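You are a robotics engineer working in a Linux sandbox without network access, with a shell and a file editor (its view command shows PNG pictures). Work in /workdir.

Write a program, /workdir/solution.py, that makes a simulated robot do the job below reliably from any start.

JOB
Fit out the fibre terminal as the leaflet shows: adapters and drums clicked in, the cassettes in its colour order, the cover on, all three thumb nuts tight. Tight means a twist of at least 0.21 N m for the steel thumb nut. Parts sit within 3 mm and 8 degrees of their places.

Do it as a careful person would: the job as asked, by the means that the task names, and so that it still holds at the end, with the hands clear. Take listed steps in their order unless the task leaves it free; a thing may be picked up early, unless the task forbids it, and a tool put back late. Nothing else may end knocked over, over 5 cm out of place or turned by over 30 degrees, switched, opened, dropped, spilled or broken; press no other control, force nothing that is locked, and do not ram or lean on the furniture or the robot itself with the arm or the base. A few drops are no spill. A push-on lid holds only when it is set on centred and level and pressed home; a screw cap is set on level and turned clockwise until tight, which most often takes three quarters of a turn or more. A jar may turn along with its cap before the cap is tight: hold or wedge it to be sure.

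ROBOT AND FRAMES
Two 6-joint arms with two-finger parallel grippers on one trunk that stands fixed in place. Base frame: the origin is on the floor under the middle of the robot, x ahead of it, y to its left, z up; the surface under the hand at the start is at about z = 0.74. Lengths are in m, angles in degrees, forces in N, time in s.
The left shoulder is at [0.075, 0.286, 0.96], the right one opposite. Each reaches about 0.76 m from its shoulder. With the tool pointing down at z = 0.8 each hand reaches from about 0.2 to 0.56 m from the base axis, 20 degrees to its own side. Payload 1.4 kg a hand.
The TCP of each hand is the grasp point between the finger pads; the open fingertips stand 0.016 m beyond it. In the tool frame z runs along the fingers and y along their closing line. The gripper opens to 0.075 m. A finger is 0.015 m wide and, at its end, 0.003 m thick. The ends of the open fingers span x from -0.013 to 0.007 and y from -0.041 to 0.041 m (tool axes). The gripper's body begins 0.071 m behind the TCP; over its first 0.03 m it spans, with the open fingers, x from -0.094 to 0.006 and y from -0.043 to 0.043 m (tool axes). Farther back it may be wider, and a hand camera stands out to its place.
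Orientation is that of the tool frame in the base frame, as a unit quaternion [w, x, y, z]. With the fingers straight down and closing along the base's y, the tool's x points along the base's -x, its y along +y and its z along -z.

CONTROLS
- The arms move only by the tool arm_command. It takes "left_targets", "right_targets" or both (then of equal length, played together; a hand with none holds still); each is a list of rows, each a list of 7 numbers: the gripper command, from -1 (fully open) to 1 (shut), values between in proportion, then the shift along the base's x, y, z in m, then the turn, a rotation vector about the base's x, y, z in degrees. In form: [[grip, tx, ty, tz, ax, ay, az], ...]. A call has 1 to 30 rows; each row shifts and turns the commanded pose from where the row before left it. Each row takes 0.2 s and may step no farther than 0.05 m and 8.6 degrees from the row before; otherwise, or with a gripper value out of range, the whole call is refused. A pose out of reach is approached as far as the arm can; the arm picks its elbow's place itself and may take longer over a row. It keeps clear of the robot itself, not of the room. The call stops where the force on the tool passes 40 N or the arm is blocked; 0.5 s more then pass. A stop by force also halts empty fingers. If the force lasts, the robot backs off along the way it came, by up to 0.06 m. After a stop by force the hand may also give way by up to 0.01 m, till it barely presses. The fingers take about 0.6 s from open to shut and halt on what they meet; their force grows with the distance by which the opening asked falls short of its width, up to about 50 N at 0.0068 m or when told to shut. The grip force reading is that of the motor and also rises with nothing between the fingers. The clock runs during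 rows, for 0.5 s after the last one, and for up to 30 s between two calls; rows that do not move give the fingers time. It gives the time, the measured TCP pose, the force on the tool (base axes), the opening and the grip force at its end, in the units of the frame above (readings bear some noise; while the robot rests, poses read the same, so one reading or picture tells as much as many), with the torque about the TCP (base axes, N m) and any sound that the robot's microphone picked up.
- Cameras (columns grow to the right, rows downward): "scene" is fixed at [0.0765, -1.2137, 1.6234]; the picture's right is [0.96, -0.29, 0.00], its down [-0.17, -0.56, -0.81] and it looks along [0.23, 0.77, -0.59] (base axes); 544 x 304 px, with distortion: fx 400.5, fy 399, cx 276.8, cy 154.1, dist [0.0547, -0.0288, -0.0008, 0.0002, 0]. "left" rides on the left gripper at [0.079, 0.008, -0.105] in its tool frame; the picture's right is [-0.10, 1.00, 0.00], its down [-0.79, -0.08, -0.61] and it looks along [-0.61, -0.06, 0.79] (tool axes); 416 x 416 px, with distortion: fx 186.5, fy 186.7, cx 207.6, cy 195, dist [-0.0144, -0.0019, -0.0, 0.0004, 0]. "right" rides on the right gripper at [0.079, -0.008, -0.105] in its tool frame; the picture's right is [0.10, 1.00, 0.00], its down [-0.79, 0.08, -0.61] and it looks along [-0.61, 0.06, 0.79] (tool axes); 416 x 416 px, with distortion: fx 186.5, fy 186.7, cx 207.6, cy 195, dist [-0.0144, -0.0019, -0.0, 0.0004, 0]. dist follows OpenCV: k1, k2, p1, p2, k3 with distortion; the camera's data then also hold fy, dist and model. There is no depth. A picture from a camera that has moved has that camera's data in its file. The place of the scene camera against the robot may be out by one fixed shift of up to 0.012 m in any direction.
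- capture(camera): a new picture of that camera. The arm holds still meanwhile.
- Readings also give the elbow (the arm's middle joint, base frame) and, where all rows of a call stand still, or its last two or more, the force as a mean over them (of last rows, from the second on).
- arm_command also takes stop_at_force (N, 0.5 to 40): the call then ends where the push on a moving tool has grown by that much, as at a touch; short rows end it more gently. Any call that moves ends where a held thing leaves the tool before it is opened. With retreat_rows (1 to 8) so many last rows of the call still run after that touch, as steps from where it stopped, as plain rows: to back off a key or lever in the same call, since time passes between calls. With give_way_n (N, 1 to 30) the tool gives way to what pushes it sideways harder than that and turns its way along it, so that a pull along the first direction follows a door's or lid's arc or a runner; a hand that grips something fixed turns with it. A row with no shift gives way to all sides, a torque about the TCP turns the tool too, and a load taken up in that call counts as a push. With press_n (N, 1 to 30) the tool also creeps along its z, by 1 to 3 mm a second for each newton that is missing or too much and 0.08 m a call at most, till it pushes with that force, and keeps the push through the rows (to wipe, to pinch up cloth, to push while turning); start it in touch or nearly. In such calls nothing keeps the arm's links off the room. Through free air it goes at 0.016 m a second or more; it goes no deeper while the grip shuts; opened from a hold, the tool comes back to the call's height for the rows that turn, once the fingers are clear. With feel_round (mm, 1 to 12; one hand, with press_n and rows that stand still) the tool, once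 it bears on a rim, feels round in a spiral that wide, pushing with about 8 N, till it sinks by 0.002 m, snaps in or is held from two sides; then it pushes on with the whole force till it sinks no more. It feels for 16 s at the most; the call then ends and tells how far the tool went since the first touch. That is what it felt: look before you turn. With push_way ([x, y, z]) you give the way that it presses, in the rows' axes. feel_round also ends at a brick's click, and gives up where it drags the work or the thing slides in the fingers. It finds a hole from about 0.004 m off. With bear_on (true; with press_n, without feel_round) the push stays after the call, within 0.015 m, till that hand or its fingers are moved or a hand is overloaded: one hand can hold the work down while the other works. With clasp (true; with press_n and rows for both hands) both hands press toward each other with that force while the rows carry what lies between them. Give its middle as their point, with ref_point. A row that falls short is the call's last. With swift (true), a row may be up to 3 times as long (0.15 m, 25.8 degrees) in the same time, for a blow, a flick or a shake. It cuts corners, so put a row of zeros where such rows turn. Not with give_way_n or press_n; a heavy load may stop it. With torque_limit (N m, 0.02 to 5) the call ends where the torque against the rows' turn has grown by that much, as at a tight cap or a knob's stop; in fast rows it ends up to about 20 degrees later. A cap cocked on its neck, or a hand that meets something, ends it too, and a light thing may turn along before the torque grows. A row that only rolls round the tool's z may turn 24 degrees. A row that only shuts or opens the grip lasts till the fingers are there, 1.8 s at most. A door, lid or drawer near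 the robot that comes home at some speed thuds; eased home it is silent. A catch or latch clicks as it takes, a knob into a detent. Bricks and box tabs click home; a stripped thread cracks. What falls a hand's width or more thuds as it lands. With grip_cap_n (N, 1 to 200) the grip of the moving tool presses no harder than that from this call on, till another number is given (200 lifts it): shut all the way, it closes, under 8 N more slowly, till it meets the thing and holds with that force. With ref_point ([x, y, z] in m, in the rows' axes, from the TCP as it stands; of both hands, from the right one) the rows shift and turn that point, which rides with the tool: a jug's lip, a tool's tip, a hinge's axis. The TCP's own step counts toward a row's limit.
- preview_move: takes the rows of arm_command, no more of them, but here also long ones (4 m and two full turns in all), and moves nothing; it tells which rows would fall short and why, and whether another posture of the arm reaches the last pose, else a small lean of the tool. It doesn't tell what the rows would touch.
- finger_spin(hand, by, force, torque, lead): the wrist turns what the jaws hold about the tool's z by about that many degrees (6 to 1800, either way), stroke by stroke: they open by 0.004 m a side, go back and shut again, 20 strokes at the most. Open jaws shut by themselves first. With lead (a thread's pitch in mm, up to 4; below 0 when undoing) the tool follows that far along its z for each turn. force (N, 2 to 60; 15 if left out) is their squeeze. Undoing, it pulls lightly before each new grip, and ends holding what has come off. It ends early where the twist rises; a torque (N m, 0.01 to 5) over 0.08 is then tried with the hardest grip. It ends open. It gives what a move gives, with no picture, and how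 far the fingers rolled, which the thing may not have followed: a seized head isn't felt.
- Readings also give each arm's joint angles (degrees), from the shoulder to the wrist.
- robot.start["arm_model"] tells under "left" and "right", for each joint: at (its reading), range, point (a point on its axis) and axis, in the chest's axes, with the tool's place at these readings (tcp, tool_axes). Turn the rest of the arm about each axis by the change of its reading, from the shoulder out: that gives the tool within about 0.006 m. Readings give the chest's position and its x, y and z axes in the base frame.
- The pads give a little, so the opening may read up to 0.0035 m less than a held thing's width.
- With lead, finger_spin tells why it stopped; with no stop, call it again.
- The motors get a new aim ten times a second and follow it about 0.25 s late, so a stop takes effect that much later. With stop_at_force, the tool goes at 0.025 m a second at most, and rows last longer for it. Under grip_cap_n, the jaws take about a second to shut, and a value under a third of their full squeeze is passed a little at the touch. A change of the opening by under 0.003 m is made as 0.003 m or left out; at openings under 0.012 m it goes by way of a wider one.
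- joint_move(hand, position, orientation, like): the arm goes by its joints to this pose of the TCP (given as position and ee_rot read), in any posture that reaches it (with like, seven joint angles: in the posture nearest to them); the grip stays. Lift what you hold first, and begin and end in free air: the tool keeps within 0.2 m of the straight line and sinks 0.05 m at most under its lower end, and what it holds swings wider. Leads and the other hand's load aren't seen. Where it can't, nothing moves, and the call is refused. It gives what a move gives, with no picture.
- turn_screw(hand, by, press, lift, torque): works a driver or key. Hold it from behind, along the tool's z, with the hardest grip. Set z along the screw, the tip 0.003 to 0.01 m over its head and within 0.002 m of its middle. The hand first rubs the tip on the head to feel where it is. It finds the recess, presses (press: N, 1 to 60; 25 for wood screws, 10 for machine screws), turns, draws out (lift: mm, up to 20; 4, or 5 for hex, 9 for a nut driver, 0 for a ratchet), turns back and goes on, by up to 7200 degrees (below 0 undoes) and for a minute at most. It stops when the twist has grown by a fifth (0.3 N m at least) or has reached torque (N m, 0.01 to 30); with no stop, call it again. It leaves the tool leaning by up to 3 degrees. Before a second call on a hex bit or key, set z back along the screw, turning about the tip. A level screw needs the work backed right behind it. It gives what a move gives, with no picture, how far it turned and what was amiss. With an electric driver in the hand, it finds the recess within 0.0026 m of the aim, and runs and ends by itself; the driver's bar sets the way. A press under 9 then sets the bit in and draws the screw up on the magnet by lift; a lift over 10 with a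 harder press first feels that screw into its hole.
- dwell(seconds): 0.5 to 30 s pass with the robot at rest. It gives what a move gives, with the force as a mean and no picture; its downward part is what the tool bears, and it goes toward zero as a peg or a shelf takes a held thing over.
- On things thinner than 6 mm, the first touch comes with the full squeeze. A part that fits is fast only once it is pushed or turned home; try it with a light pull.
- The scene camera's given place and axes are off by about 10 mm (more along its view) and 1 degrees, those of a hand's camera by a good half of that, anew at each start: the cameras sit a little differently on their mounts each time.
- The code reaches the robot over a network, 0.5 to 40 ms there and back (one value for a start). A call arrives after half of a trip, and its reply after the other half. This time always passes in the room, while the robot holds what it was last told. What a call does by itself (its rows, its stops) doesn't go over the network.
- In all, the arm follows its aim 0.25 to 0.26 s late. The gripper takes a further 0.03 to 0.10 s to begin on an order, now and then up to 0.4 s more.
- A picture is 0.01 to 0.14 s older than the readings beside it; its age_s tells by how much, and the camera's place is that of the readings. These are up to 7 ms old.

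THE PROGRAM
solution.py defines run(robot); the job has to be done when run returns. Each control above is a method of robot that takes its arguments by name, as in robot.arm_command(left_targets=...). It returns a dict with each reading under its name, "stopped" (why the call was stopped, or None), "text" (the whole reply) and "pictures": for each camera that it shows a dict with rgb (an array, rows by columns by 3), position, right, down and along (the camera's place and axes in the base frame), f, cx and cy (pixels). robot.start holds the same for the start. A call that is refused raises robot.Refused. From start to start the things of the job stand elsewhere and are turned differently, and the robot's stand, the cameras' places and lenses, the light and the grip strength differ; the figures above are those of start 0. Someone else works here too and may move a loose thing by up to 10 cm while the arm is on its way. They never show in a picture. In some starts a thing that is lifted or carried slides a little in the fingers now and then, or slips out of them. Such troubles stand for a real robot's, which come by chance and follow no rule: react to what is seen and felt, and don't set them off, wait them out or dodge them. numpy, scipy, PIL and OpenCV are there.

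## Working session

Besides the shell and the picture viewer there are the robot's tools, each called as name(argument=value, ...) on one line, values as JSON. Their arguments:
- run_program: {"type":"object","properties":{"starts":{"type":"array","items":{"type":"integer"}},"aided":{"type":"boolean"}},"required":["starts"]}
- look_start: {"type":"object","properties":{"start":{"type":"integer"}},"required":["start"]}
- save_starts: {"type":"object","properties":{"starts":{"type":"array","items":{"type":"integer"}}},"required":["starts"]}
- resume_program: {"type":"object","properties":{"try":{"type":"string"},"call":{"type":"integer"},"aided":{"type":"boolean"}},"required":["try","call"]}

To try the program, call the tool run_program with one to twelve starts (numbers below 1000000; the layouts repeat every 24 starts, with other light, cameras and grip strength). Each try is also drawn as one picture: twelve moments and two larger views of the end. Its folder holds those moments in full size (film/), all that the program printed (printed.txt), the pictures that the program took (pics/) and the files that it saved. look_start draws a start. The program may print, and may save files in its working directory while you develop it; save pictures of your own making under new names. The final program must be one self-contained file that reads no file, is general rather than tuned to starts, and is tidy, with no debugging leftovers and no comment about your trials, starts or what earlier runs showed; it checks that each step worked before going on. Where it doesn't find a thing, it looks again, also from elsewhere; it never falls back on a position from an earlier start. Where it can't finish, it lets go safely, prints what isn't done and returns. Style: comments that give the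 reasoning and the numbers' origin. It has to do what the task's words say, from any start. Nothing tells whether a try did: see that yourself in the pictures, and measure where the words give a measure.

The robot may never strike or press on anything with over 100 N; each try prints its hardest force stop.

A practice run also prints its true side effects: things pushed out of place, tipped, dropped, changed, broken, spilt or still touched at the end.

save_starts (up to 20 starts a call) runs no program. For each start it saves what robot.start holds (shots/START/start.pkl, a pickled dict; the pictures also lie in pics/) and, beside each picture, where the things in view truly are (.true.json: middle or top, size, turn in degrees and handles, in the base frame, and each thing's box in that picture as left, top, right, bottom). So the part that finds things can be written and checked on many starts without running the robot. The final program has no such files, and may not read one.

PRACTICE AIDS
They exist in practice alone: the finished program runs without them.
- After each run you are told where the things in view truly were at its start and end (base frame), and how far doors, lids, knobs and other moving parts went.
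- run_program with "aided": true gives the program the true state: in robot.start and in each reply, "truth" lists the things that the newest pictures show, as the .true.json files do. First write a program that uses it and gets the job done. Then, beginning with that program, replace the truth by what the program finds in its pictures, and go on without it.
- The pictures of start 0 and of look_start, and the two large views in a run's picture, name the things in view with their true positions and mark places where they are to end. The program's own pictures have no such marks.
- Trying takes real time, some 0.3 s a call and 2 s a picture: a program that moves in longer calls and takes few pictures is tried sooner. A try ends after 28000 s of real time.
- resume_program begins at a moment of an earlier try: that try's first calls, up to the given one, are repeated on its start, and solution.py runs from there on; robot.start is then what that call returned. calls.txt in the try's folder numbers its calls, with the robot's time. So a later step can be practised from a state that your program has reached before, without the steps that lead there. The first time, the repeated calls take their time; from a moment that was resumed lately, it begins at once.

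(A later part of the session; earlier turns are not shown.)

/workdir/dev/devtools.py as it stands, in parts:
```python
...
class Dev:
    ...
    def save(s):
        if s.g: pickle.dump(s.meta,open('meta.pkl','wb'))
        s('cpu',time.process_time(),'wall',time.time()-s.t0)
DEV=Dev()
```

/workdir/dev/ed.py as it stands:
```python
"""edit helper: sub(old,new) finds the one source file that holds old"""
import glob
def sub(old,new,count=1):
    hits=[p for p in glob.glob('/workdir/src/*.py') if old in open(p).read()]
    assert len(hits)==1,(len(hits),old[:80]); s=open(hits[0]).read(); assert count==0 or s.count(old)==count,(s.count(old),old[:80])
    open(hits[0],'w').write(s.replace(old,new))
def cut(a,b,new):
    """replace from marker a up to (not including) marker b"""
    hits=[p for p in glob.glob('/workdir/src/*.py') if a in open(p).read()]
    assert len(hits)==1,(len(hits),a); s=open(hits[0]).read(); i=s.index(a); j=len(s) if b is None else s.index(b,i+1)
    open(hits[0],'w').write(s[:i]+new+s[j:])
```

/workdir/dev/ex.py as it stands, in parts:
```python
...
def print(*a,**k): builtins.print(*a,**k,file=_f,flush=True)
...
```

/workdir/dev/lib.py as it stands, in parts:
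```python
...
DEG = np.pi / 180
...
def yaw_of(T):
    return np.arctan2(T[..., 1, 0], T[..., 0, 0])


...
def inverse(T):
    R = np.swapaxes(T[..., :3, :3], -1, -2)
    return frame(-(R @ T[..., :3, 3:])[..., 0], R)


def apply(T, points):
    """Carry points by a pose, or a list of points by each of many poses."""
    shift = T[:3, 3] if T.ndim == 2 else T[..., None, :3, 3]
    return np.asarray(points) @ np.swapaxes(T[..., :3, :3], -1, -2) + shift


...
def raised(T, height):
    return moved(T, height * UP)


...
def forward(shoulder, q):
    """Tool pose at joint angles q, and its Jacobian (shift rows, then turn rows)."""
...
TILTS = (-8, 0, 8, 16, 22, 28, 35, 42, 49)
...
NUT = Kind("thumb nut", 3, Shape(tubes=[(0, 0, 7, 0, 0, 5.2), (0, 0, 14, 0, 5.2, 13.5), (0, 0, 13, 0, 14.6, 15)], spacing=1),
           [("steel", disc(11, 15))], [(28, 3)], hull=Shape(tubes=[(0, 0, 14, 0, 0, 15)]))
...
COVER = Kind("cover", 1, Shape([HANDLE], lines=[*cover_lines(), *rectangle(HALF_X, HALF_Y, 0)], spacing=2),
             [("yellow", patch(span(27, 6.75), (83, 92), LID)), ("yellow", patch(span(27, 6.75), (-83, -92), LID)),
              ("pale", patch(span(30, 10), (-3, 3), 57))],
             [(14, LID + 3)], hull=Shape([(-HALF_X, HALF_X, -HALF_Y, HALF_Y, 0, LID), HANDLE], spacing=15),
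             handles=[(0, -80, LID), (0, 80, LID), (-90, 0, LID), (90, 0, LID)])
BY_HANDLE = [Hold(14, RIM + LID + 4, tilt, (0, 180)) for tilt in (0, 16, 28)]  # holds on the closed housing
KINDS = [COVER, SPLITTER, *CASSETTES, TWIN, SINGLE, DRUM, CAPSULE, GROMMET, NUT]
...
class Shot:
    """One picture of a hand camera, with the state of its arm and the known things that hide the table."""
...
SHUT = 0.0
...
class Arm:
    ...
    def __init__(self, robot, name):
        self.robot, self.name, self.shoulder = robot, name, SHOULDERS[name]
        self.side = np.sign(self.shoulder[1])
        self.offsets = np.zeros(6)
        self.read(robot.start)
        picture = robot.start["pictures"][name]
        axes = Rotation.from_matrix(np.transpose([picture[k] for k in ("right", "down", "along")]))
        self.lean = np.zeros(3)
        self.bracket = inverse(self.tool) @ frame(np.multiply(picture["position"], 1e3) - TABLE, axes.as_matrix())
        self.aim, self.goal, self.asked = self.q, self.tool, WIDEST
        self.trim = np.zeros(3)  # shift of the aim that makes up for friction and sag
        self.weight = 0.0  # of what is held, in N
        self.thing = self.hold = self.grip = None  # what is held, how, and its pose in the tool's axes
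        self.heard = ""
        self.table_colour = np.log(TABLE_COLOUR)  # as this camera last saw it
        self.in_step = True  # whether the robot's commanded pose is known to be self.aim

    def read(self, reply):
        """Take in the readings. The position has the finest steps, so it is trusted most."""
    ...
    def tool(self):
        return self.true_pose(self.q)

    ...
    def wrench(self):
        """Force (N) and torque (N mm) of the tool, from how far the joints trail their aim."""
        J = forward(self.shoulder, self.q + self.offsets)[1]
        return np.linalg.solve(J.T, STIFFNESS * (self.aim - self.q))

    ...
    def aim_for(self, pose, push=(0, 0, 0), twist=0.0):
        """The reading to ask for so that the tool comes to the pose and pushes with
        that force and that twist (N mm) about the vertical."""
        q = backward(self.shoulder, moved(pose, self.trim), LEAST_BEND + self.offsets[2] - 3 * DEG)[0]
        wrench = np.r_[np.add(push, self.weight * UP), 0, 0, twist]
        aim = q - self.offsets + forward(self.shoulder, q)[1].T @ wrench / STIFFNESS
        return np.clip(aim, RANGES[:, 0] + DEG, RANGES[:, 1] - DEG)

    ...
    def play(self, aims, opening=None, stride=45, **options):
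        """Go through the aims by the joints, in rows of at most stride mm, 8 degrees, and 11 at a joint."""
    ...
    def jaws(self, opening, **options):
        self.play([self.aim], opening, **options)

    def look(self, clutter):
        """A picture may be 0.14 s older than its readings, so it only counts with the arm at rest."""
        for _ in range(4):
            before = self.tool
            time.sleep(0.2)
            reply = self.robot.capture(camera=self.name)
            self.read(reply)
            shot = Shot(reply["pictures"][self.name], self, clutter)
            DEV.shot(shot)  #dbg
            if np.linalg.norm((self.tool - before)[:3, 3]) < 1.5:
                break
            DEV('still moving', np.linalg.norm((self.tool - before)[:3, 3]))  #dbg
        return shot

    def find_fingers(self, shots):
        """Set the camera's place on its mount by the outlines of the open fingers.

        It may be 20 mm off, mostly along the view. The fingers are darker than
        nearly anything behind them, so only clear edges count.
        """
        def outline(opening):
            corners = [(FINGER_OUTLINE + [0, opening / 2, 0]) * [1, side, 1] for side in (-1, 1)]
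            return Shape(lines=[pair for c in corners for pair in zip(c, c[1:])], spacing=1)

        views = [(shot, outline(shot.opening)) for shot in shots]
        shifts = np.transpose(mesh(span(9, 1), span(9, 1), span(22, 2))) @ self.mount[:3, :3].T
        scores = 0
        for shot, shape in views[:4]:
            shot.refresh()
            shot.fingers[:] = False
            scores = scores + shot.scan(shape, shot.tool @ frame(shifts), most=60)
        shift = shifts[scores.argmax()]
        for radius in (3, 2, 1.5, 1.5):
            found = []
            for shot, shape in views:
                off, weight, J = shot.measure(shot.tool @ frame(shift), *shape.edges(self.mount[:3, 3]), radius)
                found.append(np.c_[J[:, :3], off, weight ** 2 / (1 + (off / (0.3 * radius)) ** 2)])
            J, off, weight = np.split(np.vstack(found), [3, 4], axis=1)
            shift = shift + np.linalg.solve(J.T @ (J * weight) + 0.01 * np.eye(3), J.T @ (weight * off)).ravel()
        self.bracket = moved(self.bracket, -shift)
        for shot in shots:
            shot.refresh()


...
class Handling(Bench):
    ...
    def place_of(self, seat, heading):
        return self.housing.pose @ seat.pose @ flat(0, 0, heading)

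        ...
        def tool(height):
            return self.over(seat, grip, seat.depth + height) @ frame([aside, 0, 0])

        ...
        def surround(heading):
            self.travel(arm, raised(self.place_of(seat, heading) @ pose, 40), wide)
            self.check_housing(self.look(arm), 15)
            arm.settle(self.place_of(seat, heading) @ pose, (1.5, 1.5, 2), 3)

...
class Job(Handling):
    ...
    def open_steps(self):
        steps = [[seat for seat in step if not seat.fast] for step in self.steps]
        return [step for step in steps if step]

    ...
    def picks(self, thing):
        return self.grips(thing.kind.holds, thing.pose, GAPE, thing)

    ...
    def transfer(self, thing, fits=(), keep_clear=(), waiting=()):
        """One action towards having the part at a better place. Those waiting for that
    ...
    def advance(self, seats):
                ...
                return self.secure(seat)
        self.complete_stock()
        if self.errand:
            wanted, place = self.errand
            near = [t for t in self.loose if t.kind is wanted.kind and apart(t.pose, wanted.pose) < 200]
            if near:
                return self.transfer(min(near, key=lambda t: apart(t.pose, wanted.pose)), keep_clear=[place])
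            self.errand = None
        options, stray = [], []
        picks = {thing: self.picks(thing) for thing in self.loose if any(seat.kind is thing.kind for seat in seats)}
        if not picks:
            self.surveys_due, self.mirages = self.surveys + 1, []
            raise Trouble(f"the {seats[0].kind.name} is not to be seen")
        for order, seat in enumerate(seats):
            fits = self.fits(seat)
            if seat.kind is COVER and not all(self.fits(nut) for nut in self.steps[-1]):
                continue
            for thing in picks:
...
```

```bash
cd /workdir/dev; export OMP_NUM_THREADS=1 OPENBLAS_NUM_THREADS=1; cat > e8.py <<'EOF'
from ed import *
sub('''        options, stray = [], []
''','''        if seats[0].kind is COVER:  # once it is on, the housing is hard to move out of the way
            for thing in self.loose:
                if thing.kind is NUT and not self.picks(thing):
                    return self.transfer(thing)
        options, stray = [], []
''')
sub('for tilt in (0, 16, 28)]  # holds on the closed','for tilt in TILTS]  # holds on the closed')
EOF
python e8.py; cd ..; ./build; cd dev; echo "Shot.clutter=()" >> sv.py; python mock.py 2 | cut -c1-300
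cat > x5.py <<'EOF'
from lib import *; import lib,os
N=int(os.getcwd().split('start')[-1].split('/')[0]) if 'start' in os.getcwd() else 0
PART={**dict.fromkeys([144,147,148,152],slice(0,2)),**dict.fromkeys([149,158,159,162],slice(7,9)),**dict.fromkeys([168,171,172,163],slice(9,11))}
CAP=620; cnt=[0]
def nut(job,seat,grip,surround,turn,start,tight):
    arm,hold=grip.arm,grip.hold; pose=raised(hold.pose,2); DEV('TEST',seat.name,tight)
    if not tight: return
    cnt[0]+=1; surround(start); arm.jaws(SHUT,grip_cap_n=200); h=lambda: yaw_of(inverse(job.place_of(seat,start))@arm.tool@inverse(pose))
    for tw in [0,100,200,200,300,300,400,400,0]+[500,500,650,650,800,800,1000,1000,1300,1300,0]*(N%2 and cnt[0]==1):
        t=job.place_of(seat,start+h())@pose; arm.goal=t; a=arm.aim_for(t,(0,0,0),-tw); arm.play([a,a])
        DEV('twist',tw,round(h()/DEG,2),'moment',arm.moment[2],'w',arm.wrench[[0,1,2,5]])
    arm.jaws(hold.width+12)
def hook(job):
    if N in PART: job.steps=job.steps[PART[N]]
    adv=job.advance
    def advance(s):
        if DEV.clock>CAP: raise KeyboardInterrupt
        adv(s)
    job.advance=advance; job.finish=lambda: None
def run(robot):
    DEV.hook=hook; DEV.nut=nut; lib.print=lambda *a: None
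    try: lib.run(robot)
    except KeyboardInterrupt: DEV.save()
    print([s.name for s in sum(DEV.J.open_steps(),[])])
EOF
cat ../solution.py; sed -i 's/x4/x5/' ../solution.py; python -c "import x5"; python -m pyflakes ../final.py 2>&1 | head
```

```text
2 11s s:grada H38/0 s:grada r:grcas s:grcas H181/-90 r:thnut s:thnut s:cocov s:cocov s:thnut s:thnut (4.8, 'right drum', 35) [] 
import sys; sys.path.insert(0,'/workdir/dev')
from x4 import run
python3.13: No module named pyflakes
```

run_program(starts=[144,147,148,152,149,158,159,162,168,171,172,163], aided=true)

```text
start 144: the program ran to its end; ended at 8 s after 7 calls; force stops 0; side effects: none; picture: runs/015_start144/film.png
truly, at the start (base frame, m): terminal housing middle [0.488, -0.126, 0.777], turned -92.0 degrees; splitter cartridge middle [0.274, 0.298, 0.746], turned -131.0 degrees; blue splice cassette middle [0.378, 0.112, 0.744], turned -78.0 degrees; orange splice cassette middle [0.603, 0.083, 0.744], turned -146.0 degrees; green splice cassette middle [0.406, 0.239, 0.744], turned -73.0 degrees; brown splice cassette middle [0.537, 0.223, 0.744], turned -63.0 degrees; desiccant capsule middle [0.259, -0.522, 0.755], turned -138.0 degrees; cable grommet middle [0.296, -0.338, 0.751], turned 178.0 degrees; cable grommet middle [0.354, -0.348, 0.751], turned 82.0 degrees; cable grommet middle [0.271, -0.285, 0.751], turned -99.0 degrees; clear cover middle [0.511, -0.419, 0.768], turned -94.0 degrees; single adapter middle [0.295, 0.033, 0.753], turned -90.0 degrees; twin adapter middle [0.294, 0.134, 0.753], turned -102.0 degrees; twin adapter middle [0.295, 0.078, 0.753], turned -90.0 degrees; twin adapter middle [0.295, -0.008, 0.753], turned -90.0 degrees; twin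 adapter middle [0.327, -0.141, 0.745], turned -104.0 degrees
truly, at the end (base frame, m): terminal housing middle [0.488, -0.126, 0.777], turned -92.0 degrees; splitter cartridge middle [0.274, 0.298, 0.746], turned -131.0 degrees; blue splice cassette middle [0.378, 0.112, 0.744], turned -78.0 degrees; orange splice cassette middle [0.603, 0.083, 0.744], turned -146.0 degrees; brown splice cassette middle [0.537, 0.223, 0.744], turned -63.0 degrees; desiccant capsule middle [0.259, -0.522, 0.755], turned -138.0 degrees; cable grommet middle [0.296, -0.338, 0.751], turned 178.0 degrees; cable grommet middle [0.354, -0.348, 0.751], turned 82.0 degrees; cable grommet middle [0.271, -0.285, 0.751], turned -99.0 degrees; clear cover middle [0.511, -0.419, 0.768], turned -94.0 degrees; single adapter middle [0.295, 0.033, 0.753], turned -90.0 degrees; twin adapter middle [0.294, 0.134, 0.753], turned -102.0 degrees; twin adapter middle [0.295, -0.008, 0.753], turned -90.0 degrees; twin adapter middle [0.327, -0.141, 0.745], turned -104.0 degrees; slack drum middle [0.654, 0.193, 0.751], turned -82.0 degrees; steel thumb nut middle [0.264, -0.152, 0.747], turned -5.0 degrees
['adapter 1', 'adapter 2', 'adapter 3', 'adapter 4', 'adapter 5', 'splitter']

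start 147: the program ran to its end; ended at 9 s after 7 calls; force stops 0; side effects: none; picture: runs/015_start147/film.png
truly, at the start (base frame, m): terminal housing middle [0.512, -0.018, 0.777], turned -86.0 degrees; splitter cartridge middle [0.424, 0.214, 0.746], turned 100.0 degrees; blue splice cassette middle [0.704, 0.18, 0.744], turned 94.0 degrees; orange splice cassette middle [0.618, 0.199, 0.744], turned 74.0 degrees; green splice cassette middle [0.518, 0.259, 0.744], turned -89.0 degrees; brown splice cassette middle [0.717, 0.404, 0.744], turned 58.0 degrees; desiccant capsule middle [0.5, -0.503, 0.755], turned -166.0 degrees; cable grommet middle [0.323, -0.388, 0.751], turned 11.0 degrees; cable grommet middle [0.35, -0.502, 0.751], turned -155.0 degrees; cable grommet middle [0.342, -0.34, 0.751], turned -130.0 degrees; clear cover middle [0.498, -0.307, 0.768], turned -89.0 degrees; single adapter middle [0.345, 0.133, 0.753], turned -90.0 degrees; twin adapter middle [0.337, 0.275, 0.749], turned -66.0 degrees; twin adapter middle [0.344, 0.185, 0.753], turned -100.0 degrees; twin adapter middle [0.345, 0.092, 0.753], turned -90.0 degrees; twin adapter middle [0.345, 0.041, 0.753], turned -90.0 degrees
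truly, at the end (base frame, m): terminal housing middle [0.512, -0.018, 0.777], turned -86.0 degrees; splitter cartridge middle [0.424, 0.214, 0.746], turned 100.0 degrees; blue splice cassette middle [0.704, 0.18, 0.744], turned 94.0 degrees; orange splice cassette middle [0.618, 0.199, 0.744], turned 74.0 degrees; green splice cassette middle [0.518, 0.259, 0.744], turned -89.0 degrees; brown splice cassette middle [0.717, 0.404, 0.744], turned 58.0 degrees; desiccant capsule middle [0.5, -0.503, 0.755], turned -166.0 degrees; cable grommet middle [0.323, -0.388, 0.751], turned 11.0 degrees; cable grommet middle [0.35, -0.502, 0.751], turned -155.0 degrees; cable grommet middle [0.342, -0.34, 0.751], turned -130.0 degrees; clear cover middle [0.498, -0.307, 0.768], turned -89.0 degrees; single adapter middle [0.345, 0.133, 0.753], turned -90.0 degrees; twin adapter middle [0.344, 0.185, 0.753], turned -100.0 degrees; twin adapter middle [0.345, 0.092, 0.753], turned -90.0 degrees; twin adapter middle [0.345, 0.041, 0.753], turned -90.0 degrees; slack drum middle [0.477, 0.393, 0.751], turned 152.0 degrees
['adapter 1', 'adapter 2', 'adapter 3', 'adapter 4', 'adapter 5', 'splitter']

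start 148: the program ran to its end; ended at 9 s after 7 calls; force stops 0; side effects: none; picture: runs/015_start148/film.png
truly, at the start (base frame, m): terminal housing middle [0.529, -0.012, 0.777], turned -90.0 degrees; splitter cartridge middle [0.513, 0.28, 0.746], turned -53.0 degrees; blue splice cassette middle [0.372, 0.399, 0.744], turned 12.0 degrees; orange splice cassette middle [0.61, 0.215, 0.744], turned -82.0 degrees; green splice cassette middle [0.502, 0.185, 0.744], turned 178.0 degrees; brown splice cassette middle [0.646, 0.503, 0.744], turned 174.0 degrees; desiccant capsule middle [0.383, -0.309, 0.755], turned 19.0 degrees; cable grommet middle [0.326, -0.153, 0.751], turned -5.0 degrees; cable grommet middle [0.338, -0.195, 0.751], turned 39.0 degrees; cable grommet middle [0.398, -0.432, 0.751], turned -83.0 degrees; clear cover middle [0.586, -0.362, 0.768], turned 85.0 degrees; single adapter middle [0.341, 0.189, 0.753], turned -87.0 degrees; twin adapter middle [0.335, 0.322, 0.749], turned -76.0 degrees; twin adapter middle [0.413, 0.289, 0.745], turned -96.0 degrees; twin adapter middle [0.4, 0.223, 0.745], turned -94.0 degrees; twin adapter middle [0.348, 0.116, 0.753], turned -82.0 degrees
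truly, at the end (base frame, m): terminal housing middle [0.529, -0.012, 0.777], turned -90.0 degrees; splitter cartridge middle [0.513, 0.28, 0.746], turned -53.0 degrees; blue splice cassette middle [0.372, 0.399, 0.744], turned 12.0 degrees; orange splice cassette middle [0.61, 0.215, 0.744], turned -82.0 degrees; green splice cassette middle [0.502, 0.185, 0.744], turned 178.0 degrees; brown splice cassette middle [0.646, 0.503, 0.744], turned 174.0 degrees; desiccant capsule middle [0.383, -0.309, 0.755], turned 19.0 degrees; cable grommet middle [0.326, -0.153, 0.751], turned -5.0 degrees; cable grommet middle [0.338, -0.195, 0.751], turned 39.0 degrees; cable grommet middle [0.398, -0.432, 0.751], turned -83.0 degrees; clear cover middle [0.586, -0.362, 0.768], turned 85.0 degrees; single adapter middle [0.341, 0.189, 0.753], turned -87.0 degrees; twin adapter middle [0.335, 0.322, 0.749], turned -76.0 degrees; twin adapter middle [0.413, 0.289, 0.745], turned -96.0 degrees; twin adapter middle [0.4, 0.223, 0.745], turned -94.0 degrees; twin adapter middle [0.348, 0.116, 0.753], turned -82.0 degrees
['adapter 1', 'adapter 2', 'adapter 3', 'adapter 4', 'adapter 5', 'splitter']

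start 152: the program ran to its end; ended at 9 s after 7 calls; force stops 0; side effects: none; picture: runs/015_start152/film.png
truly, at the start (base frame, m): terminal housing middle [0.505, 0.035, 0.777], turned -90.0 degrees; splitter cartridge middle [0.375, 0.363, 0.746], turned 65.0 degrees; blue splice cassette middle [0.402, 0.516, 0.744], turned 93.0 degrees; orange splice cassette middle [0.572, 0.304, 0.744], turned -36.0 degrees; green splice cassette middle [0.429, 0.24, 0.744], turned 108.0 degrees; brown splice cassette middle [0.643, 0.513, 0.744], turned -161.0 degrees; desiccant capsule middle [0.36, -0.451, 0.755], turned 73.0 degrees; cable grommet middle [0.643, -0.138, 0.751], turned -138.0 degrees; cable grommet middle [0.303, -0.072, 0.751], turned -80.0 degrees; cable grommet middle [0.341, -0.322, 0.751], turned -13.0 degrees; clear cover middle [0.526, -0.331, 0.768], turned 1.0 degrees; single adapter middle [0.345, 0.183, 0.753], turned -90.0 degrees; twin adapter middle [0.345, 0.279, 0.753], turned -90.0 degrees; twin adapter middle [0.345, 0.228, 0.753], turned -90.0 degrees; twin adapter middle [0.345, 0.142, 0.753], turned -90.0 degrees; twin adapter middle [0.352, 0.041, 0.745], turned -83.0 degrees
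truly, at the end (base frame, m): terminal housing middle [0.505, 0.035, 0.777], turned -90.0 degrees; splitter cartridge middle [0.375, 0.363, 0.746], turned 65.0 degrees; blue splice cassette middle [0.402, 0.516, 0.744], turned 93.0 degrees; orange splice cassette middle [0.572, 0.304, 0.744], turned -36.0 degrees; green splice cassette middle [0.429, 0.24, 0.744], turned 108.0 degrees; desiccant capsule middle [0.36, -0.451, 0.755], turned 73.0 degrees; cable grommet middle [0.643, -0.138, 0.751], turned -138.0 degrees; cable grommet middle [0.303, -0.072, 0.751], turned -80.0 degrees; cable grommet middle [0.341, -0.322, 0.751], turned -13.0 degrees; clear cover middle [0.526, -0.331, 0.768], turned 1.0 degrees; single adapter middle [0.345, 0.183, 0.753], turned -90.0 degrees; twin adapter middle [0.345, 0.279, 0.753], turned -90.0 degrees; twin adapter middle [0.345, 0.228, 0.753], turned -90.0 degrees; twin adapter middle [0.345, 0.142, 0.753], turned -90.0 degrees; twin adapter middle [0.352, 0.041, 0.745], turned -83.0 degrees; slack drum middle [0.468, 0.39, 0.751], turned -84.0 degrees
['adapter 1', 'adapter 2', 'adapter 3', 'adapter 4', 'adapter 5', 'splitter']

start 149: the program ran to its end; ended at 7 s after 7 calls; force stops 0; side effects: none; picture: runs/015_start149/film.png
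truly, at the start (base frame, m): terminal housing middle [0.523, -0.073, 0.777], turned -93.0 degrees; splitter cartridge middle [0.442, 0.158, 0.746], turned -119.0 degrees; blue splice cassette middle [0.512, 0.448, 0.744], turned -103.0 degrees; orange splice cassette middle [0.609, 0.201, 0.744], turned -98.0 degrees; green splice cassette middle [0.53, 0.16, 0.744], turned -91.0 degrees; brown splice cassette middle [0.734, 0.305, 0.744], turned -58.0 degrees; desiccant capsule middle [0.37, -0.353, 0.755], turned 146.0 degrees; cable grommet middle [0.482, -0.286, 0.751], turned -4.0 degrees; cable grommet middle [0.318, -0.292, 0.751], turned -12.0 degrees; cable grommet middle [0.363, -0.534, 0.751], turned 72.0 degrees; clear cover middle [0.561, -0.481, 0.768], turned 163.0 degrees; single adapter middle [0.345, 0.083, 0.753], turned -90.0 degrees; twin adapter middle [0.346, 0.186, 0.753], turned -93.0 degrees; twin adapter middle [0.345, 0.128, 0.753], turned -90.0 degrees; twin adapter middle [0.345, 0.042, 0.753], turned -90.0 degrees; twin adapter middle [0.341, -0.117, 0.745], turned -118.0 degrees
truly, at the end (base frame, m): terminal housing middle [0.523, -0.073, 0.777], turned -93.0 degrees; splitter cartridge middle [0.442, 0.158, 0.746], turned -119.0 degrees; blue splice cassette middle [0.512, 0.448, 0.744], turned -103.0 degrees; orange splice cassette middle [0.609, 0.201, 0.744], turned -98.0 degrees; green splice cassette middle [0.53, 0.16, 0.744], turned -91.0 degrees; brown splice cassette middle [0.734, 0.305, 0.744], turned -58.0 degrees; desiccant capsule middle [0.37, -0.353, 0.755], turned 146.0 degrees; cable grommet middle [0.482, -0.286, 0.751], turned -4.0 degrees; cable grommet middle [0.318, -0.292, 0.751], turned -12.0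 degrees; cable grommet middle [0.363, -0.534, 0.751], turned 72.0 degrees; clear cover middle [0.561, -0.481, 0.768], turned 163.0 degrees; single adapter middle [0.345, 0.083, 0.753], turned -90.0 degrees; twin adapter middle [0.346, 0.186, 0.753], turned -93.0 degrees; twin adapter middle [0.345, 0.128, 0.753], turned -90.0 degrees; twin adapter middle [0.345, 0.042, 0.753], turned -90.0 degrees; twin adapter middle [0.341, -0.117, 0.745], turned -118.0 degrees
['capsule', 'left drum', 'right drum', 'grommet 1', 'grommet 2', 'grommet 3']

start 158: the program ran to its end; ended at 9 s after 7 calls; force stops 0; side effects: none; picture: runs/015_start158/film.png
truly, at the start (base frame, m): terminal housing middle [0.524, 0.015, 0.777], turned -84.0 degrees; splitter cartridge middle [0.483, 0.343, 0.746], turned 84.0 degrees; blue splice cassette middle [0.622, 0.451, 0.744], turned 16.0 degrees; orange splice cassette middle [0.61, 0.217, 0.744], turned 0.0 degrees; green splice cassette middle [0.467, 0.233, 0.744], turned 172.0 degrees; brown splice cassette middle [0.775, 0.329, 0.744], turned 89.0 degrees; desiccant capsule middle [0.346, -0.234, 0.755], turned -97.0 degrees; cable grommet middle [0.301, -0.165, 0.751], turned -7.0 degrees; cable grommet middle [0.647, -0.156, 0.751], turned -166.0 degrees; cable grommet middle [0.363, -0.329, 0.751], turned 78.0 degrees; clear cover middle [0.539, -0.408, 0.768], turned 78.0 degrees; single adapter middle [0.342, 0.134, 0.753], turned -90.0 degrees; twin adapter middle [0.338, 0.232, 0.753], turned -88.0 degrees; twin adapter middle [0.345, 0.178, 0.753], turned -90.0 degrees; twin adapter middle [0.345, 0.092, 0.753], turned -90.0 degrees; twin adapter middle [0.358, -0.045, 0.745], turned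 -117.0 degrees
truly, at the end (base frame, m): terminal housing middle [0.524, 0.015, 0.777], turned -84.0 degrees; splitter cartridge middle [0.483, 0.343, 0.746], turned 84.0 degrees; blue splice cassette middle [0.622, 0.451, 0.744], turned 16.0 degrees; orange splice cassette middle [0.61, 0.217, 0.744], turned 0.0 degrees; green splice cassette middle [0.467, 0.233, 0.744], turned 172.0 degrees; brown splice cassette middle [0.775, 0.329, 0.744], turned 89.0 degrees; desiccant capsule middle [0.346, -0.234, 0.755], turned -97.0 degrees; cable grommet middle [0.301, -0.165, 0.751], turned -7.0 degrees; cable grommet middle [0.647, -0.156, 0.751], turned -166.0 degrees; cable grommet middle [0.363, -0.329, 0.751], turned 78.0 degrees; clear cover middle [0.539, -0.408, 0.768], turned 78.0 degrees; single adapter middle [0.342, 0.134, 0.753], turned -90.0 degrees; twin adapter middle [0.338, 0.232, 0.753], turned -88.0 degrees; twin adapter middle [0.345, 0.178, 0.753], turned -90.0 degrees; twin adapter middle [0.345, 0.092, 0.753], turned -90.0 degrees; twin adapter middle [0.358, -0.045, 0.745], turned -117.0 degrees
['capsule', 'left drum', 'right drum', 'grommet 1', 'grommet 2', 'grommet 3']

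start 159: the program ran to its end; ended at 8 s after 7 calls; force stops 0; side effects: none; picture: runs/015_start159/film.png
truly, at the start (base frame, m): terminal housing middle [0.553, -0.064, 0.777], turned -98.0 degrees; splitter cartridge middle [0.316, 0.261, 0.746], turned -175.0 degrees; blue splice cassette middle [0.582, 0.319, 0.744], turned -109.0 degrees; orange splice cassette middle [0.444, 0.239, 0.744], turned 75.0 degrees; green splice cassette middle [0.566, 0.161, 0.744], turned -96.0 degrees; brown splice cassette middle [0.745, 0.198, 0.744], turned 154.0 degrees; desiccant capsule middle [0.308, -0.406, 0.755], turned -137.0 degrees; cable grommet middle [0.383, -0.137, 0.751], turned 20.0 degrees; cable grommet middle [0.358, -0.42, 0.751], turned 26.0 degrees; cable grommet middle [0.387, -0.507, 0.751], turned -15.0 degrees; clear cover middle [0.553, -0.413, 0.768], turned 82.0 degrees; single adapter middle [0.337, 0.086, 0.753], turned -90.0 degrees; twin adapter middle [0.407, 0.126, 0.745], turned -87.0 degrees; twin adapter middle [0.344, 0.142, 0.753], turned -93.0 degrees; twin adapter middle [0.361, -0.077, 0.745], turned -63.0 degrees; twin adapter middle [0.346, 0.008, 0.753], turned -99.0 degrees
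truly, at the end (base frame, m): terminal housing middle [0.553, -0.064, 0.777], turned -98.0 degrees; splitter cartridge middle [0.316, 0.261, 0.746], turned -175.0 degrees; blue splice cassette middle [0.582, 0.319, 0.744], turned -109.0 degrees; orange splice cassette middle [0.444, 0.239, 0.744], turned 75.0 degrees; green splice cassette middle [0.566, 0.161, 0.744], turned -96.0 degrees; brown splice cassette middle [0.745, 0.198, 0.744], turned 154.0 degrees; desiccant capsule middle [0.308, -0.406, 0.755], turned -137.0 degrees; cable grommet middle [0.383, -0.137, 0.751], turned 20.0 degrees; cable grommet middle [0.358, -0.42, 0.751], turned 26.0 degrees; cable grommet middle [0.387, -0.507, 0.751], turned -15.0 degrees; clear cover middle [0.553, -0.413, 0.768], turned 82.0 degrees; single adapter middle [0.337, 0.086, 0.753], turned -90.0 degrees; twin adapter middle [0.407, 0.126, 0.745], turned -87.0 degrees; twin adapter middle [0.344, 0.142, 0.753], turned -93.0 degrees; twin adapter middle [0.361, -0.077, 0.745], turned -63.0 degrees; twin adapter middle [0.346, 0.008, 0.753], turned -99.0 degrees
['capsule', 'left drum', 'right drum', 'grommet 1', 'grommet 2', 'grommet 3']

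start 162: the program ran to its end; ended at 8 s after 7 calls; force stops 0; side effects: none; picture: runs/015_start162/film.png
truly, at the start (base frame, m): terminal housing middle [0.455, -0.113, 0.777], turned -92.0 degrees; splitter cartridge middle [0.475, 0.079, 0.746], turned 89.0 degrees; blue splice cassette middle [0.481, 0.344, 0.744], turned -146.0 degrees; orange splice cassette middle [0.564, 0.12, 0.744], turned -86.0 degrees; green splice cassette middle [0.337, 0.289, 0.744], turned 41.0 degrees; brown splice cassette middle [0.666, 0.355, 0.744], turned 107.0 degrees; desiccant capsule middle [0.289, -0.601, 0.755], turned 73.0 degrees; cable grommet middle [0.317, -0.528, 0.751], turned 67.0 degrees; cable grommet middle [0.436, -0.272, 0.751], turned 176.0 degrees; cable grommet middle [0.308, -0.459, 0.751], turned 52.0 degrees; clear cover middle [0.493, -0.489, 0.768], turned -2.0 degrees; single adapter middle [0.298, 0.065, 0.753], turned -91.0 degrees; twin adapter middle [0.286, 0.17, 0.75], turned -83.0 degrees; twin adapter middle [0.385, 0.073, 0.745], turned -83.0 degrees; twin adapter middle [0.295, -0.008, 0.753], turned -90.0 degrees; twin adapter middle [0.299, -0.072, 0.753], turned -90.0 degrees
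truly, at the end (base frame, m): terminal housing middle [0.455, -0.113, 0.777], turned -92.0 degrees; splitter cartridge middle [0.475, 0.079, 0.746], turned 89.0 degrees; orange splice cassette middle [0.564, 0.12, 0.744], turned -86.0 degrees; green splice cassette middle [0.337, 0.289, 0.744], turned 41.0 degrees; brown splice cassette middle [0.666, 0.355, 0.744], turned 107.0 degrees; desiccant capsule middle [0.289, -0.601, 0.755], turned 73.0 degrees; cable grommet middle [0.317, -0.528, 0.751], turned 67.0 degrees; cable grommet middle [0.436, -0.272, 0.751], turned 176.0 degrees; cable grommet middle [0.308, -0.459, 0.751], turned 52.0 degrees; clear cover middle [0.493, -0.489, 0.768], turned -2.0 degrees; single adapter middle [0.298, 0.065, 0.753], turned -91.0 degrees; twin adapter middle [0.286, 0.17, 0.75], turned -83.0 degrees; twin adapter middle [0.385, 0.073, 0.745], turned -83.0 degrees; twin adapter middle [0.295, -0.008, 0.753], turned -90.0 degrees; twin adapter middle [0.299, -0.072, 0.753], turned -90.0 degrees; slack drum middle [0.699, 0.196, 0.751], turned 16.0 degrees
['capsule', 'left drum', 'right drum', 'grommet 1', 'grommet 2', 'grommet 3']

start 168: the program ran to its end; ended at 7 s after 7 calls; force stops 0; side effects: none; picture: runs/015_start168/film.png
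truly, at the start (base frame, m): terminal housing middle [0.488, -0.126, 0.777], turned -92.0 degrees; splitter cartridge middle [0.274, 0.298, 0.746], turned -131.0 degrees; blue splice cassette middle [0.378, 0.112, 0.744], turned -78.0 degrees; orange splice cassette middle [0.603, 0.083, 0.744], turned -146.0 degrees; green splice cassette middle [0.406, 0.239, 0.744], turned -73.0 degrees; brown splice cassette middle [0.537, 0.223, 0.744], turned -63.0 degrees; desiccant capsule middle [0.259, -0.522, 0.755], turned -138.0 degrees; cable grommet middle [0.296, -0.338, 0.751], turned 178.0 degrees; cable grommet middle [0.354, -0.348, 0.751], turned 82.0 degrees; cable grommet middle [0.271, -0.285, 0.751], turned -99.0 degrees; clear cover middle [0.511, -0.419, 0.768], turned -94.0 degrees; single adapter middle [0.295, 0.033, 0.753], turned -90.0 degrees; twin adapter middle [0.294, 0.134, 0.753], turned -102.0 degrees; twin adapter middle [0.295, 0.078, 0.753], turned -90.0 degrees; twin adapter middle [0.295, -0.008, 0.753], turned -90.0 degrees; twin adapter middle [0.327, -0.141, 0.745], turned -104.0 degrees
truly, at the end (base frame, m): terminal housing middle [0.488, -0.126, 0.777], turned -92.0 degrees; blue splice cassette middle [0.378, 0.112, 0.744], turned -78.0 degrees; orange splice cassette middle [0.603, 0.083, 0.744], turned -146.0 degrees; brown splice cassette middle [0.537, 0.223, 0.744], turned -63.0 degrees; desiccant capsule middle [0.259, -0.522, 0.755], turned -138.0 degrees; cable grommet middle [0.296, -0.338, 0.751], turned 178.0 degrees; cable grommet middle [0.354, -0.348, 0.751], turned 82.0 degrees; cable grommet middle [0.271, -0.285, 0.751], turned -99.0 degrees; clear cover middle [0.511, -0.419, 0.768], turned -94.0 degrees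; single adapter middle [0.295, 0.033, 0.753], turned -90.0 degrees; twin adapter middle [0.294, 0.134, 0.753], turned -102.0 degrees; twin adapter middle [0.295, 0.078, 0.753], turned -90.0 degrees; twin adapter middle [0.295, -0.008, 0.753], turned -90.0 degrees; twin adapter middle [0.327, -0.141, 0.745], turned -104.0 degrees; slack drum middle [0.554, 0.377, 0.751], turned 179.0 degrees; slack drum middle [0.654, 0.193, 0.751], turned -82.0 degrees
['cover', 'left cover nut', 'right cover nut']

start 171: the program ran to its end; ended at 9 s after 7 calls; force stops 0; side effects: none; picture: runs/015_start171/film.png
truly, at the start (base frame, m): terminal housing middle [0.512, -0.018, 0.777], turned -86.0 degrees; splitter cartridge middle [0.424, 0.214, 0.746], turned 100.0 degrees; blue splice cassette middle [0.704, 0.18, 0.744], turned 94.0 degrees; orange splice cassette middle [0.618, 0.199, 0.744], turned 74.0 degrees; green splice cassette middle [0.518, 0.259, 0.744], turned -89.0 degrees; brown splice cassette middle [0.717, 0.404, 0.744], turned 58.0 degrees; desiccant capsule middle [0.5, -0.503, 0.755], turned -166.0 degrees; cable grommet middle [0.323, -0.388, 0.751], turned 11.0 degrees; cable grommet middle [0.35, -0.502, 0.751], turned -155.0 degrees; cable grommet middle [0.342, -0.34, 0.751], turned -130.0 degrees; clear cover middle [0.498, -0.307, 0.768], turned -89.0 degrees; single adapter middle [0.345, 0.133, 0.753], turned -90.0 degrees; twin adapter middle [0.337, 0.275, 0.749], turned -66.0 degrees; twin adapter middle [0.344, 0.185, 0.753], turned -100.0 degrees; twin adapter middle [0.345, 0.092, 0.753], turned -90.0 degrees; twin adapter middle [0.345, 0.041, 0.753], turned -90.0 degrees
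truly, at the end (base frame, m): terminal housing middle [0.512, -0.018, 0.777], turned -86.0 degrees; splitter cartridge middle [0.424, 0.214, 0.746], turned 100.0 degrees; blue splice cassette middle [0.704, 0.18, 0.744], turned 94.0 degrees; orange splice cassette middle [0.618, 0.199, 0.744], turned 74.0 degrees; green splice cassette middle [0.518, 0.259, 0.744], turned -89.0 degrees; brown splice cassette middle [0.717, 0.404, 0.744], turned 58.0 degrees; desiccant capsule middle [0.5, -0.503, 0.755], turned -166.0 degrees; cable grommet middle [0.323, -0.388, 0.751], turned 11.0 degrees; cable grommet middle [0.35, -0.502, 0.751], turned -155.0 degrees; cable grommet middle [0.342, -0.34, 0.751], turned -130.0 degrees; clear cover middle [0.498, -0.307, 0.768], turned -89.0 degrees; single adapter middle [0.345, 0.133, 0.753], turned -90.0 degrees; twin adapter middle [0.337, 0.275, 0.749], turned -66.0 degrees; twin adapter middle [0.344, 0.185, 0.753], turned -100.0 degrees; twin adapter middle [0.345, 0.092, 0.753], turned -90.0 degrees; twin adapter middle [0.345, 0.041, 0.753], turned -90.0 degrees
['cover', 'left cover nut', 'right cover nut']

start 172: the program ran to its end; ended at 9 s after 7 calls; force stops 0; side effects: none; picture: runs/015_start172/film.png
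truly, at the start (base frame, m): terminal housing middle [0.529, -0.012, 0.777], turned -90.0 degrees; splitter cartridge middle [0.513, 0.28, 0.746], turned -53.0 degrees; blue splice cassette middle [0.372, 0.399, 0.744], turned 12.0 degrees; orange splice cassette middle [0.61, 0.215, 0.744], turned -82.0 degrees; green splice cassette middle [0.502, 0.185, 0.744], turned 178.0 degrees; brown splice cassette middle [0.646, 0.503, 0.744], turned 174.0 degrees; desiccant capsule middle [0.383, -0.309, 0.755], turned 19.0 degrees; cable grommet middle [0.326, -0.153, 0.751], turned -5.0 degrees; cable grommet middle [0.338, -0.195, 0.751], turned 39.0 degrees; cable grommet middle [0.398, -0.432, 0.751], turned -83.0 degrees; clear cover middle [0.586, -0.362, 0.768], turned 85.0 degrees; single adapter middle [0.341, 0.189, 0.753], turned -87.0 degrees; twin adapter middle [0.335, 0.322, 0.749], turned -76.0 degrees; twin adapter middle [0.413, 0.289, 0.745], turned -96.0 degrees; twin adapter middle [0.4, 0.223, 0.745], turned -94.0 degrees; twin adapter middle [0.348, 0.116, 0.753], turned -82.0 degrees
truly, at the end (base frame, m): terminal housing middle [0.529, -0.012, 0.777], turned -90.0 degrees; splitter cartridge middle [0.513, 0.28, 0.746], turned -53.0 degrees; blue splice cassette middle [0.372, 0.399, 0.744], turned 12.0 degrees; orange splice cassette middle [0.61, 0.215, 0.744], turned -82.0 degrees; green splice cassette middle [0.502, 0.185, 0.744], turned 178.0 degrees; brown splice cassette middle [0.646, 0.503, 0.744], turned 174.0 degrees; desiccant capsule middle [0.383, -0.309, 0.755], turned 19.0 degrees; cable grommet middle [0.326, -0.153, 0.751], turned -5.0 degrees; cable grommet middle [0.338, -0.195, 0.751], turned 39.0 degrees; cable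 grommet middle [0.398, -0.432, 0.751], turned -83.0 degrees; clear cover middle [0.586, -0.362, 0.768], turned 85.0 degrees; single adapter middle [0.341, 0.189, 0.753], turned -87.0 degrees; twin adapter middle [0.335, 0.322, 0.749], turned -76.0 degrees; twin adapter middle [0.413, 0.289, 0.745], turned -96.0 degrees; twin adapter middle [0.4, 0.223, 0.745], turned -94.0 degrees; twin adapter middle [0.348, 0.116, 0.753], turned -82.0 degrees
['cover', 'left cover nut', 'right cover nut']

start 163: the program ran to its end; ended at 8 s after 7 calls; force stops 0; side effects: none; picture: runs/015_start163/film.png
truly, at the start (base frame, m): terminal housing middle [0.525, 0.045, 0.777], turned -89.0 degrees; splitter cartridge middle [0.423, 0.239, 0.746], turned 114.0 degrees; blue splice cassette middle [0.521, 0.457, 0.744], turned 72.0 degrees; orange splice cassette middle [0.615, 0.249, 0.744], turned -98.0 degrees; green splice cassette middle [0.52, 0.274, 0.744], turned -87.0 degrees; brown splice cassette middle [0.765, 0.438, 0.744], turned -168.0 degrees; desiccant capsule middle [0.379, -0.391, 0.755], turned -14.0 degrees; cable grommet middle [0.315, -0.319, 0.751], turned -93.0 degrees; cable grommet middle [0.332, -0.365, 0.751], turned 162.0 degrees; cable grommet middle [0.51, -0.46, 0.751], turned 34.0 degrees; clear cover middle [0.555, -0.26, 0.768], turned -92.0 degrees; single adapter middle [0.345, 0.183, 0.753], turned -90.0 degrees; twin adapter middle [0.335, 0.33, 0.745], turned -76.0 degrees; twin adapter middle [0.345, 0.235, 0.753], turned -92.0 degrees; twin adapter middle [0.345, 0.142, 0.753], turned -90.0 degrees; twin adapter middle [0.343, 0.079, 0.753], turned -93.0 degrees
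truly, at the end (base frame, m): terminal housing middle [0.525, 0.045, 0.777], turned -89.0 degrees; orange splice cassette middle [0.615, 0.249, 0.744], turned -98.0 degrees; green splice cassette middle [0.52, 0.274, 0.744], turned -87.0 degrees; brown splice cassette middle [0.765, 0.438, 0.744], turned -168.0 degrees; desiccant capsule middle [0.379, -0.391, 0.755], turned -14.0 degrees; cable grommet middle [0.315, -0.319, 0.751], turned -93.0 degrees; cable grommet middle [0.332, -0.365, 0.751], turned 162.0 degrees; cable grommet middle [0.51, -0.46, 0.751], turned 34.0 degrees; clear cover middle [0.555, -0.26, 0.768], turned -92.0 degrees; single adapter middle [0.345, 0.183, 0.753], turned -90.0 degrees; twin adapter middle [0.335, 0.33, 0.745], turned -76.0 degrees; twin adapter middle [0.345, 0.235, 0.753], turned -92.0 degrees; twin adapter middle [0.345, 0.142, 0.753], turned -90.0 degrees; twin adapter middle [0.343, 0.079, 0.753], turned -93.0 degrees; steel thumb nut middle [0.356, -0.041, 0.747], turned -87.0 degrees; steel thumb nut middle [0.393, -0.259, 0.747], turned -45.0 degrees
['cover', 'left cover nut', 'right cover nut']
```

```bash
cd /workdir
head -30 runs/015_start144/log.txt | cut -c1-200; cat runs/015_start144/calls.log | cut -c1-250
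```

```text
[5s c3 p-1] CRASH Traceback (most recent call last):
  File "/workdir/dev/lib.py", line 2347, in attempt
    action()
    ~~~~~~^^
  File "/workdir/dev/lib.py", line 2339, in get_bearings
    self.calibrate()
    ~~~~~~~~~~~~~~^^
  File "/workdir/dev/lib.py", line 1261, in calibrate
    shot, pose = self.seek_housing(arm)
                 ~~~~~~~~~~~~~~~~~^^^^^
  File "/workdir/dev/lib.py", line 1247, in seek_housing
    shot = self.look_at(arm, self.housing.pose[:3, 3] + [dx, dy, 0], 360, turn * arm.side)
  File "/workdir/dev/lib.py", line 1213, in look_at
    return self.look(arm)
           ~~~~~~~~~^^^^^
  File "/workdir/dev/lib.py", line 1175, in look
    return arm.look([(t.kind.hull if t.kind is COVER else t.kind.shape, t.pose) for t in self.obstacles()])
           ~~~~~~~~^^^^^^^^^^^^^^^^^^^^^^^^^^^^^^^^^^^^^^^^^^^^^^^^^^^^^^^^^^^^^^^^^^^^^^^^^^^^^^^^^^^^^^^^
  File "/workdir/dev/lib.py", line 1037, in look
    reply = self.robot.capture(camera=self.name)
  File "/workdir/dev/devtools.py", line 31, in f
    if s.g: builtins.print(s.n,f'{s.clock:.1f}',k[:3],h[0],len(rows),f'g{rows[-1,0]:.2f}',rows[:,1:4].sum(0)*1e3,rows[:,4:].sum(0),{a:b for a,b in kw.items() if np.isscalar(b) and a not in('hand','cam
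                                                                                                                                                                                                        
KeyError: 'left_position'

[7s c5 p-1] CRASH Traceback (most recent call last):
  File "/workdir/dev/lib.py", line 2347, in attempt
    action()
    ~~~~~~^^
  File "/workdir/dev/lib.py", line 2339, in get_bearings
1 2.1 arm r 7 g-1.00 [ -62.  -207.3    0.7] [ -0.3   0.1 -25. ]  > [ 271.9 -420.7  227.9] [1.0, -0.5, 1.1] [-0.01, -0.02, 0.0] 75.0 0.0 
2 5.3 arm l 13 g-1.00 [ 177.2 -386.1    5.3] [ -4.8 -14.5 -32.5]  > [460.3  42.4 230.8] [-2.5, 2.7, -0.4] [0.01, -0.02, -0.01] 75.0 0.0 
4 6.6 arm l 2 g-1.00 [ 0. -0. -0.] [ 0.  0. -0.]  > [460.3  42.3 230.8] [-2.8, 1.4, -1.1] [-0.03, -0.01, -0.05] 75.0 0.0 
6 8.0 arm l 2 g-1.00 [-0. -0.  0.] [-0. -0.  0.]  > [460.3  42.3 230.9] [-2.8, 1.8, -1.6] [-0.02, -0.04, -0.01] 75.0 0.0 
```

```bash
cd /workdir/dev; export OMP_NUM_THREADS=1 OPENBLAS_NUM_THREADS=1; cat > e9.py <<'EOF'
from ed import *
cut('''        for _ in range(4):
            before = self.tool''','''    def find_fingers''','''        time.sleep(0.2)
        for _ in range(4):
            picture = self.robot.capture(camera=self.name)["pictures"][self.name]
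            shot = Shot(picture, self, clutter)
            DEV.shot(shot)  #dbg
            drift = apply(forward(self.shoulder, self.q)[0], self.eye) + TABLE - np.multiply(picture["position"], 1e3)
            if np.linalg.norm(drift) < 1.5:
                break
            DEV('still moving', drift)  #dbg
            self.read(self.robot.dwell(seconds=0.5))
        return shot

''')
sub('''        self.aim, self.goal, self.asked = self.q, self.tool, WIDEST
''','''        self.eye = self.bracket[:3, 3]  # where the robot takes the camera to be
        self.aim, self.goal, self.asked = self.q, self.tool, WIDEST
''')
s=open('devtools.py').read()
s=s.replace("                    if s.g: builtins.print(s.n,","                    if s.g and k!='capture': builtins.print(s.n,")
open('devtools.py','w').write(s)
EOF
python e9.py; cd ..; ./build; sed -i 's/CAP=620/CAP=230/; s/\[168,171,172,163\]/[168,171,172,163,192]/' dev/x5.py
```

```text
(no output)
```

run_program(starts=[192], aided=true)

```text
start 192: the program ran to its end; ended at 267 s after 216 calls; force stops 0; side effects: none; picture: runs/016_start192/film.png
truly, at the start (base frame, m): terminal housing middle [0.488, -0.126, 0.777], turned -92.0 degrees; splitter cartridge middle [0.274, 0.298, 0.746], turned -131.0 degrees; blue splice cassette middle [0.378, 0.112, 0.744], turned -78.0 degrees; orange splice cassette middle [0.603, 0.083, 0.744], turned -146.0 degrees; green splice cassette middle [0.406, 0.239, 0.744], turned -73.0 degrees; brown splice cassette middle [0.537, 0.223, 0.744], turned -63.0 degrees; desiccant capsule middle [0.259, -0.522, 0.755], turned -138.0 degrees; cable grommet middle [0.296, -0.338, 0.751], turned 178.0 degrees; cable grommet middle [0.354, -0.348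, 0.751], turned 82.0 degrees; cable grommet middle [0.271, -0.285, 0.751], turned -99.0 degrees; clear cover middle [0.511, -0.419, 0.768], turned -94.0 degrees; single adapter middle [0.295, 0.033, 0.753], turned -90.0 degrees; twin adapter middle [0.294, 0.134, 0.753], turned -102.0 degrees; twin adapter middle [0.295, 0.078, 0.753], turned -90.0 degrees; twin adapter middle [0.295, -0.008, 0.753], turned -90.0 degrees; twin adapter middle [0.327, -0.141, 0.745], turned -104.0 degrees
truly, at the end (base frame, m): terminal housing middle [0.488, -0.127, 0.777], turned -92.0 degrees; blue splice cassette middle [0.378, 0.112, 0.744], turned -78.0 degrees; orange splice cassette middle [0.603, 0.083, 0.744], turned -146.0 degrees; green splice cassette middle [0.406, 0.239, 0.744], turned -73.0 degrees; brown splice cassette middle [0.537, 0.223, 0.744], turned -63.0 degrees; desiccant capsule middle [0.259, -0.522, 0.755], turned -138.0 degrees; cable grommet middle [0.296, -0.338, 0.751], turned 178.0 degrees; cable grommet middle [0.354, -0.348, 0.751], turned 82.0 degrees; cable grommet middle [0.271, -0.285, 0.751], turned -99.0 degrees; clear cover middle [0.488, -0.126, 0.803], turned 88.0 degrees; single adapter middle [0.295, 0.033, 0.753], turned -90.0 degrees; twin adapter middle [0.294, 0.134, 0.753], turned -102.0 degrees; twin adapter middle [0.295, 0.078, 0.753], turned -90.0 degrees; twin adapter middle [0.295, -0.008, 0.753], turned -90.0 degrees; twin adapter middle [0.327, -0.141, 0.745], turned -104.0 degrees; slack drum middle [0.654, 0.193, 0.751], turned -82.0 degrees
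['left cover nut', 'right cover nut']
```

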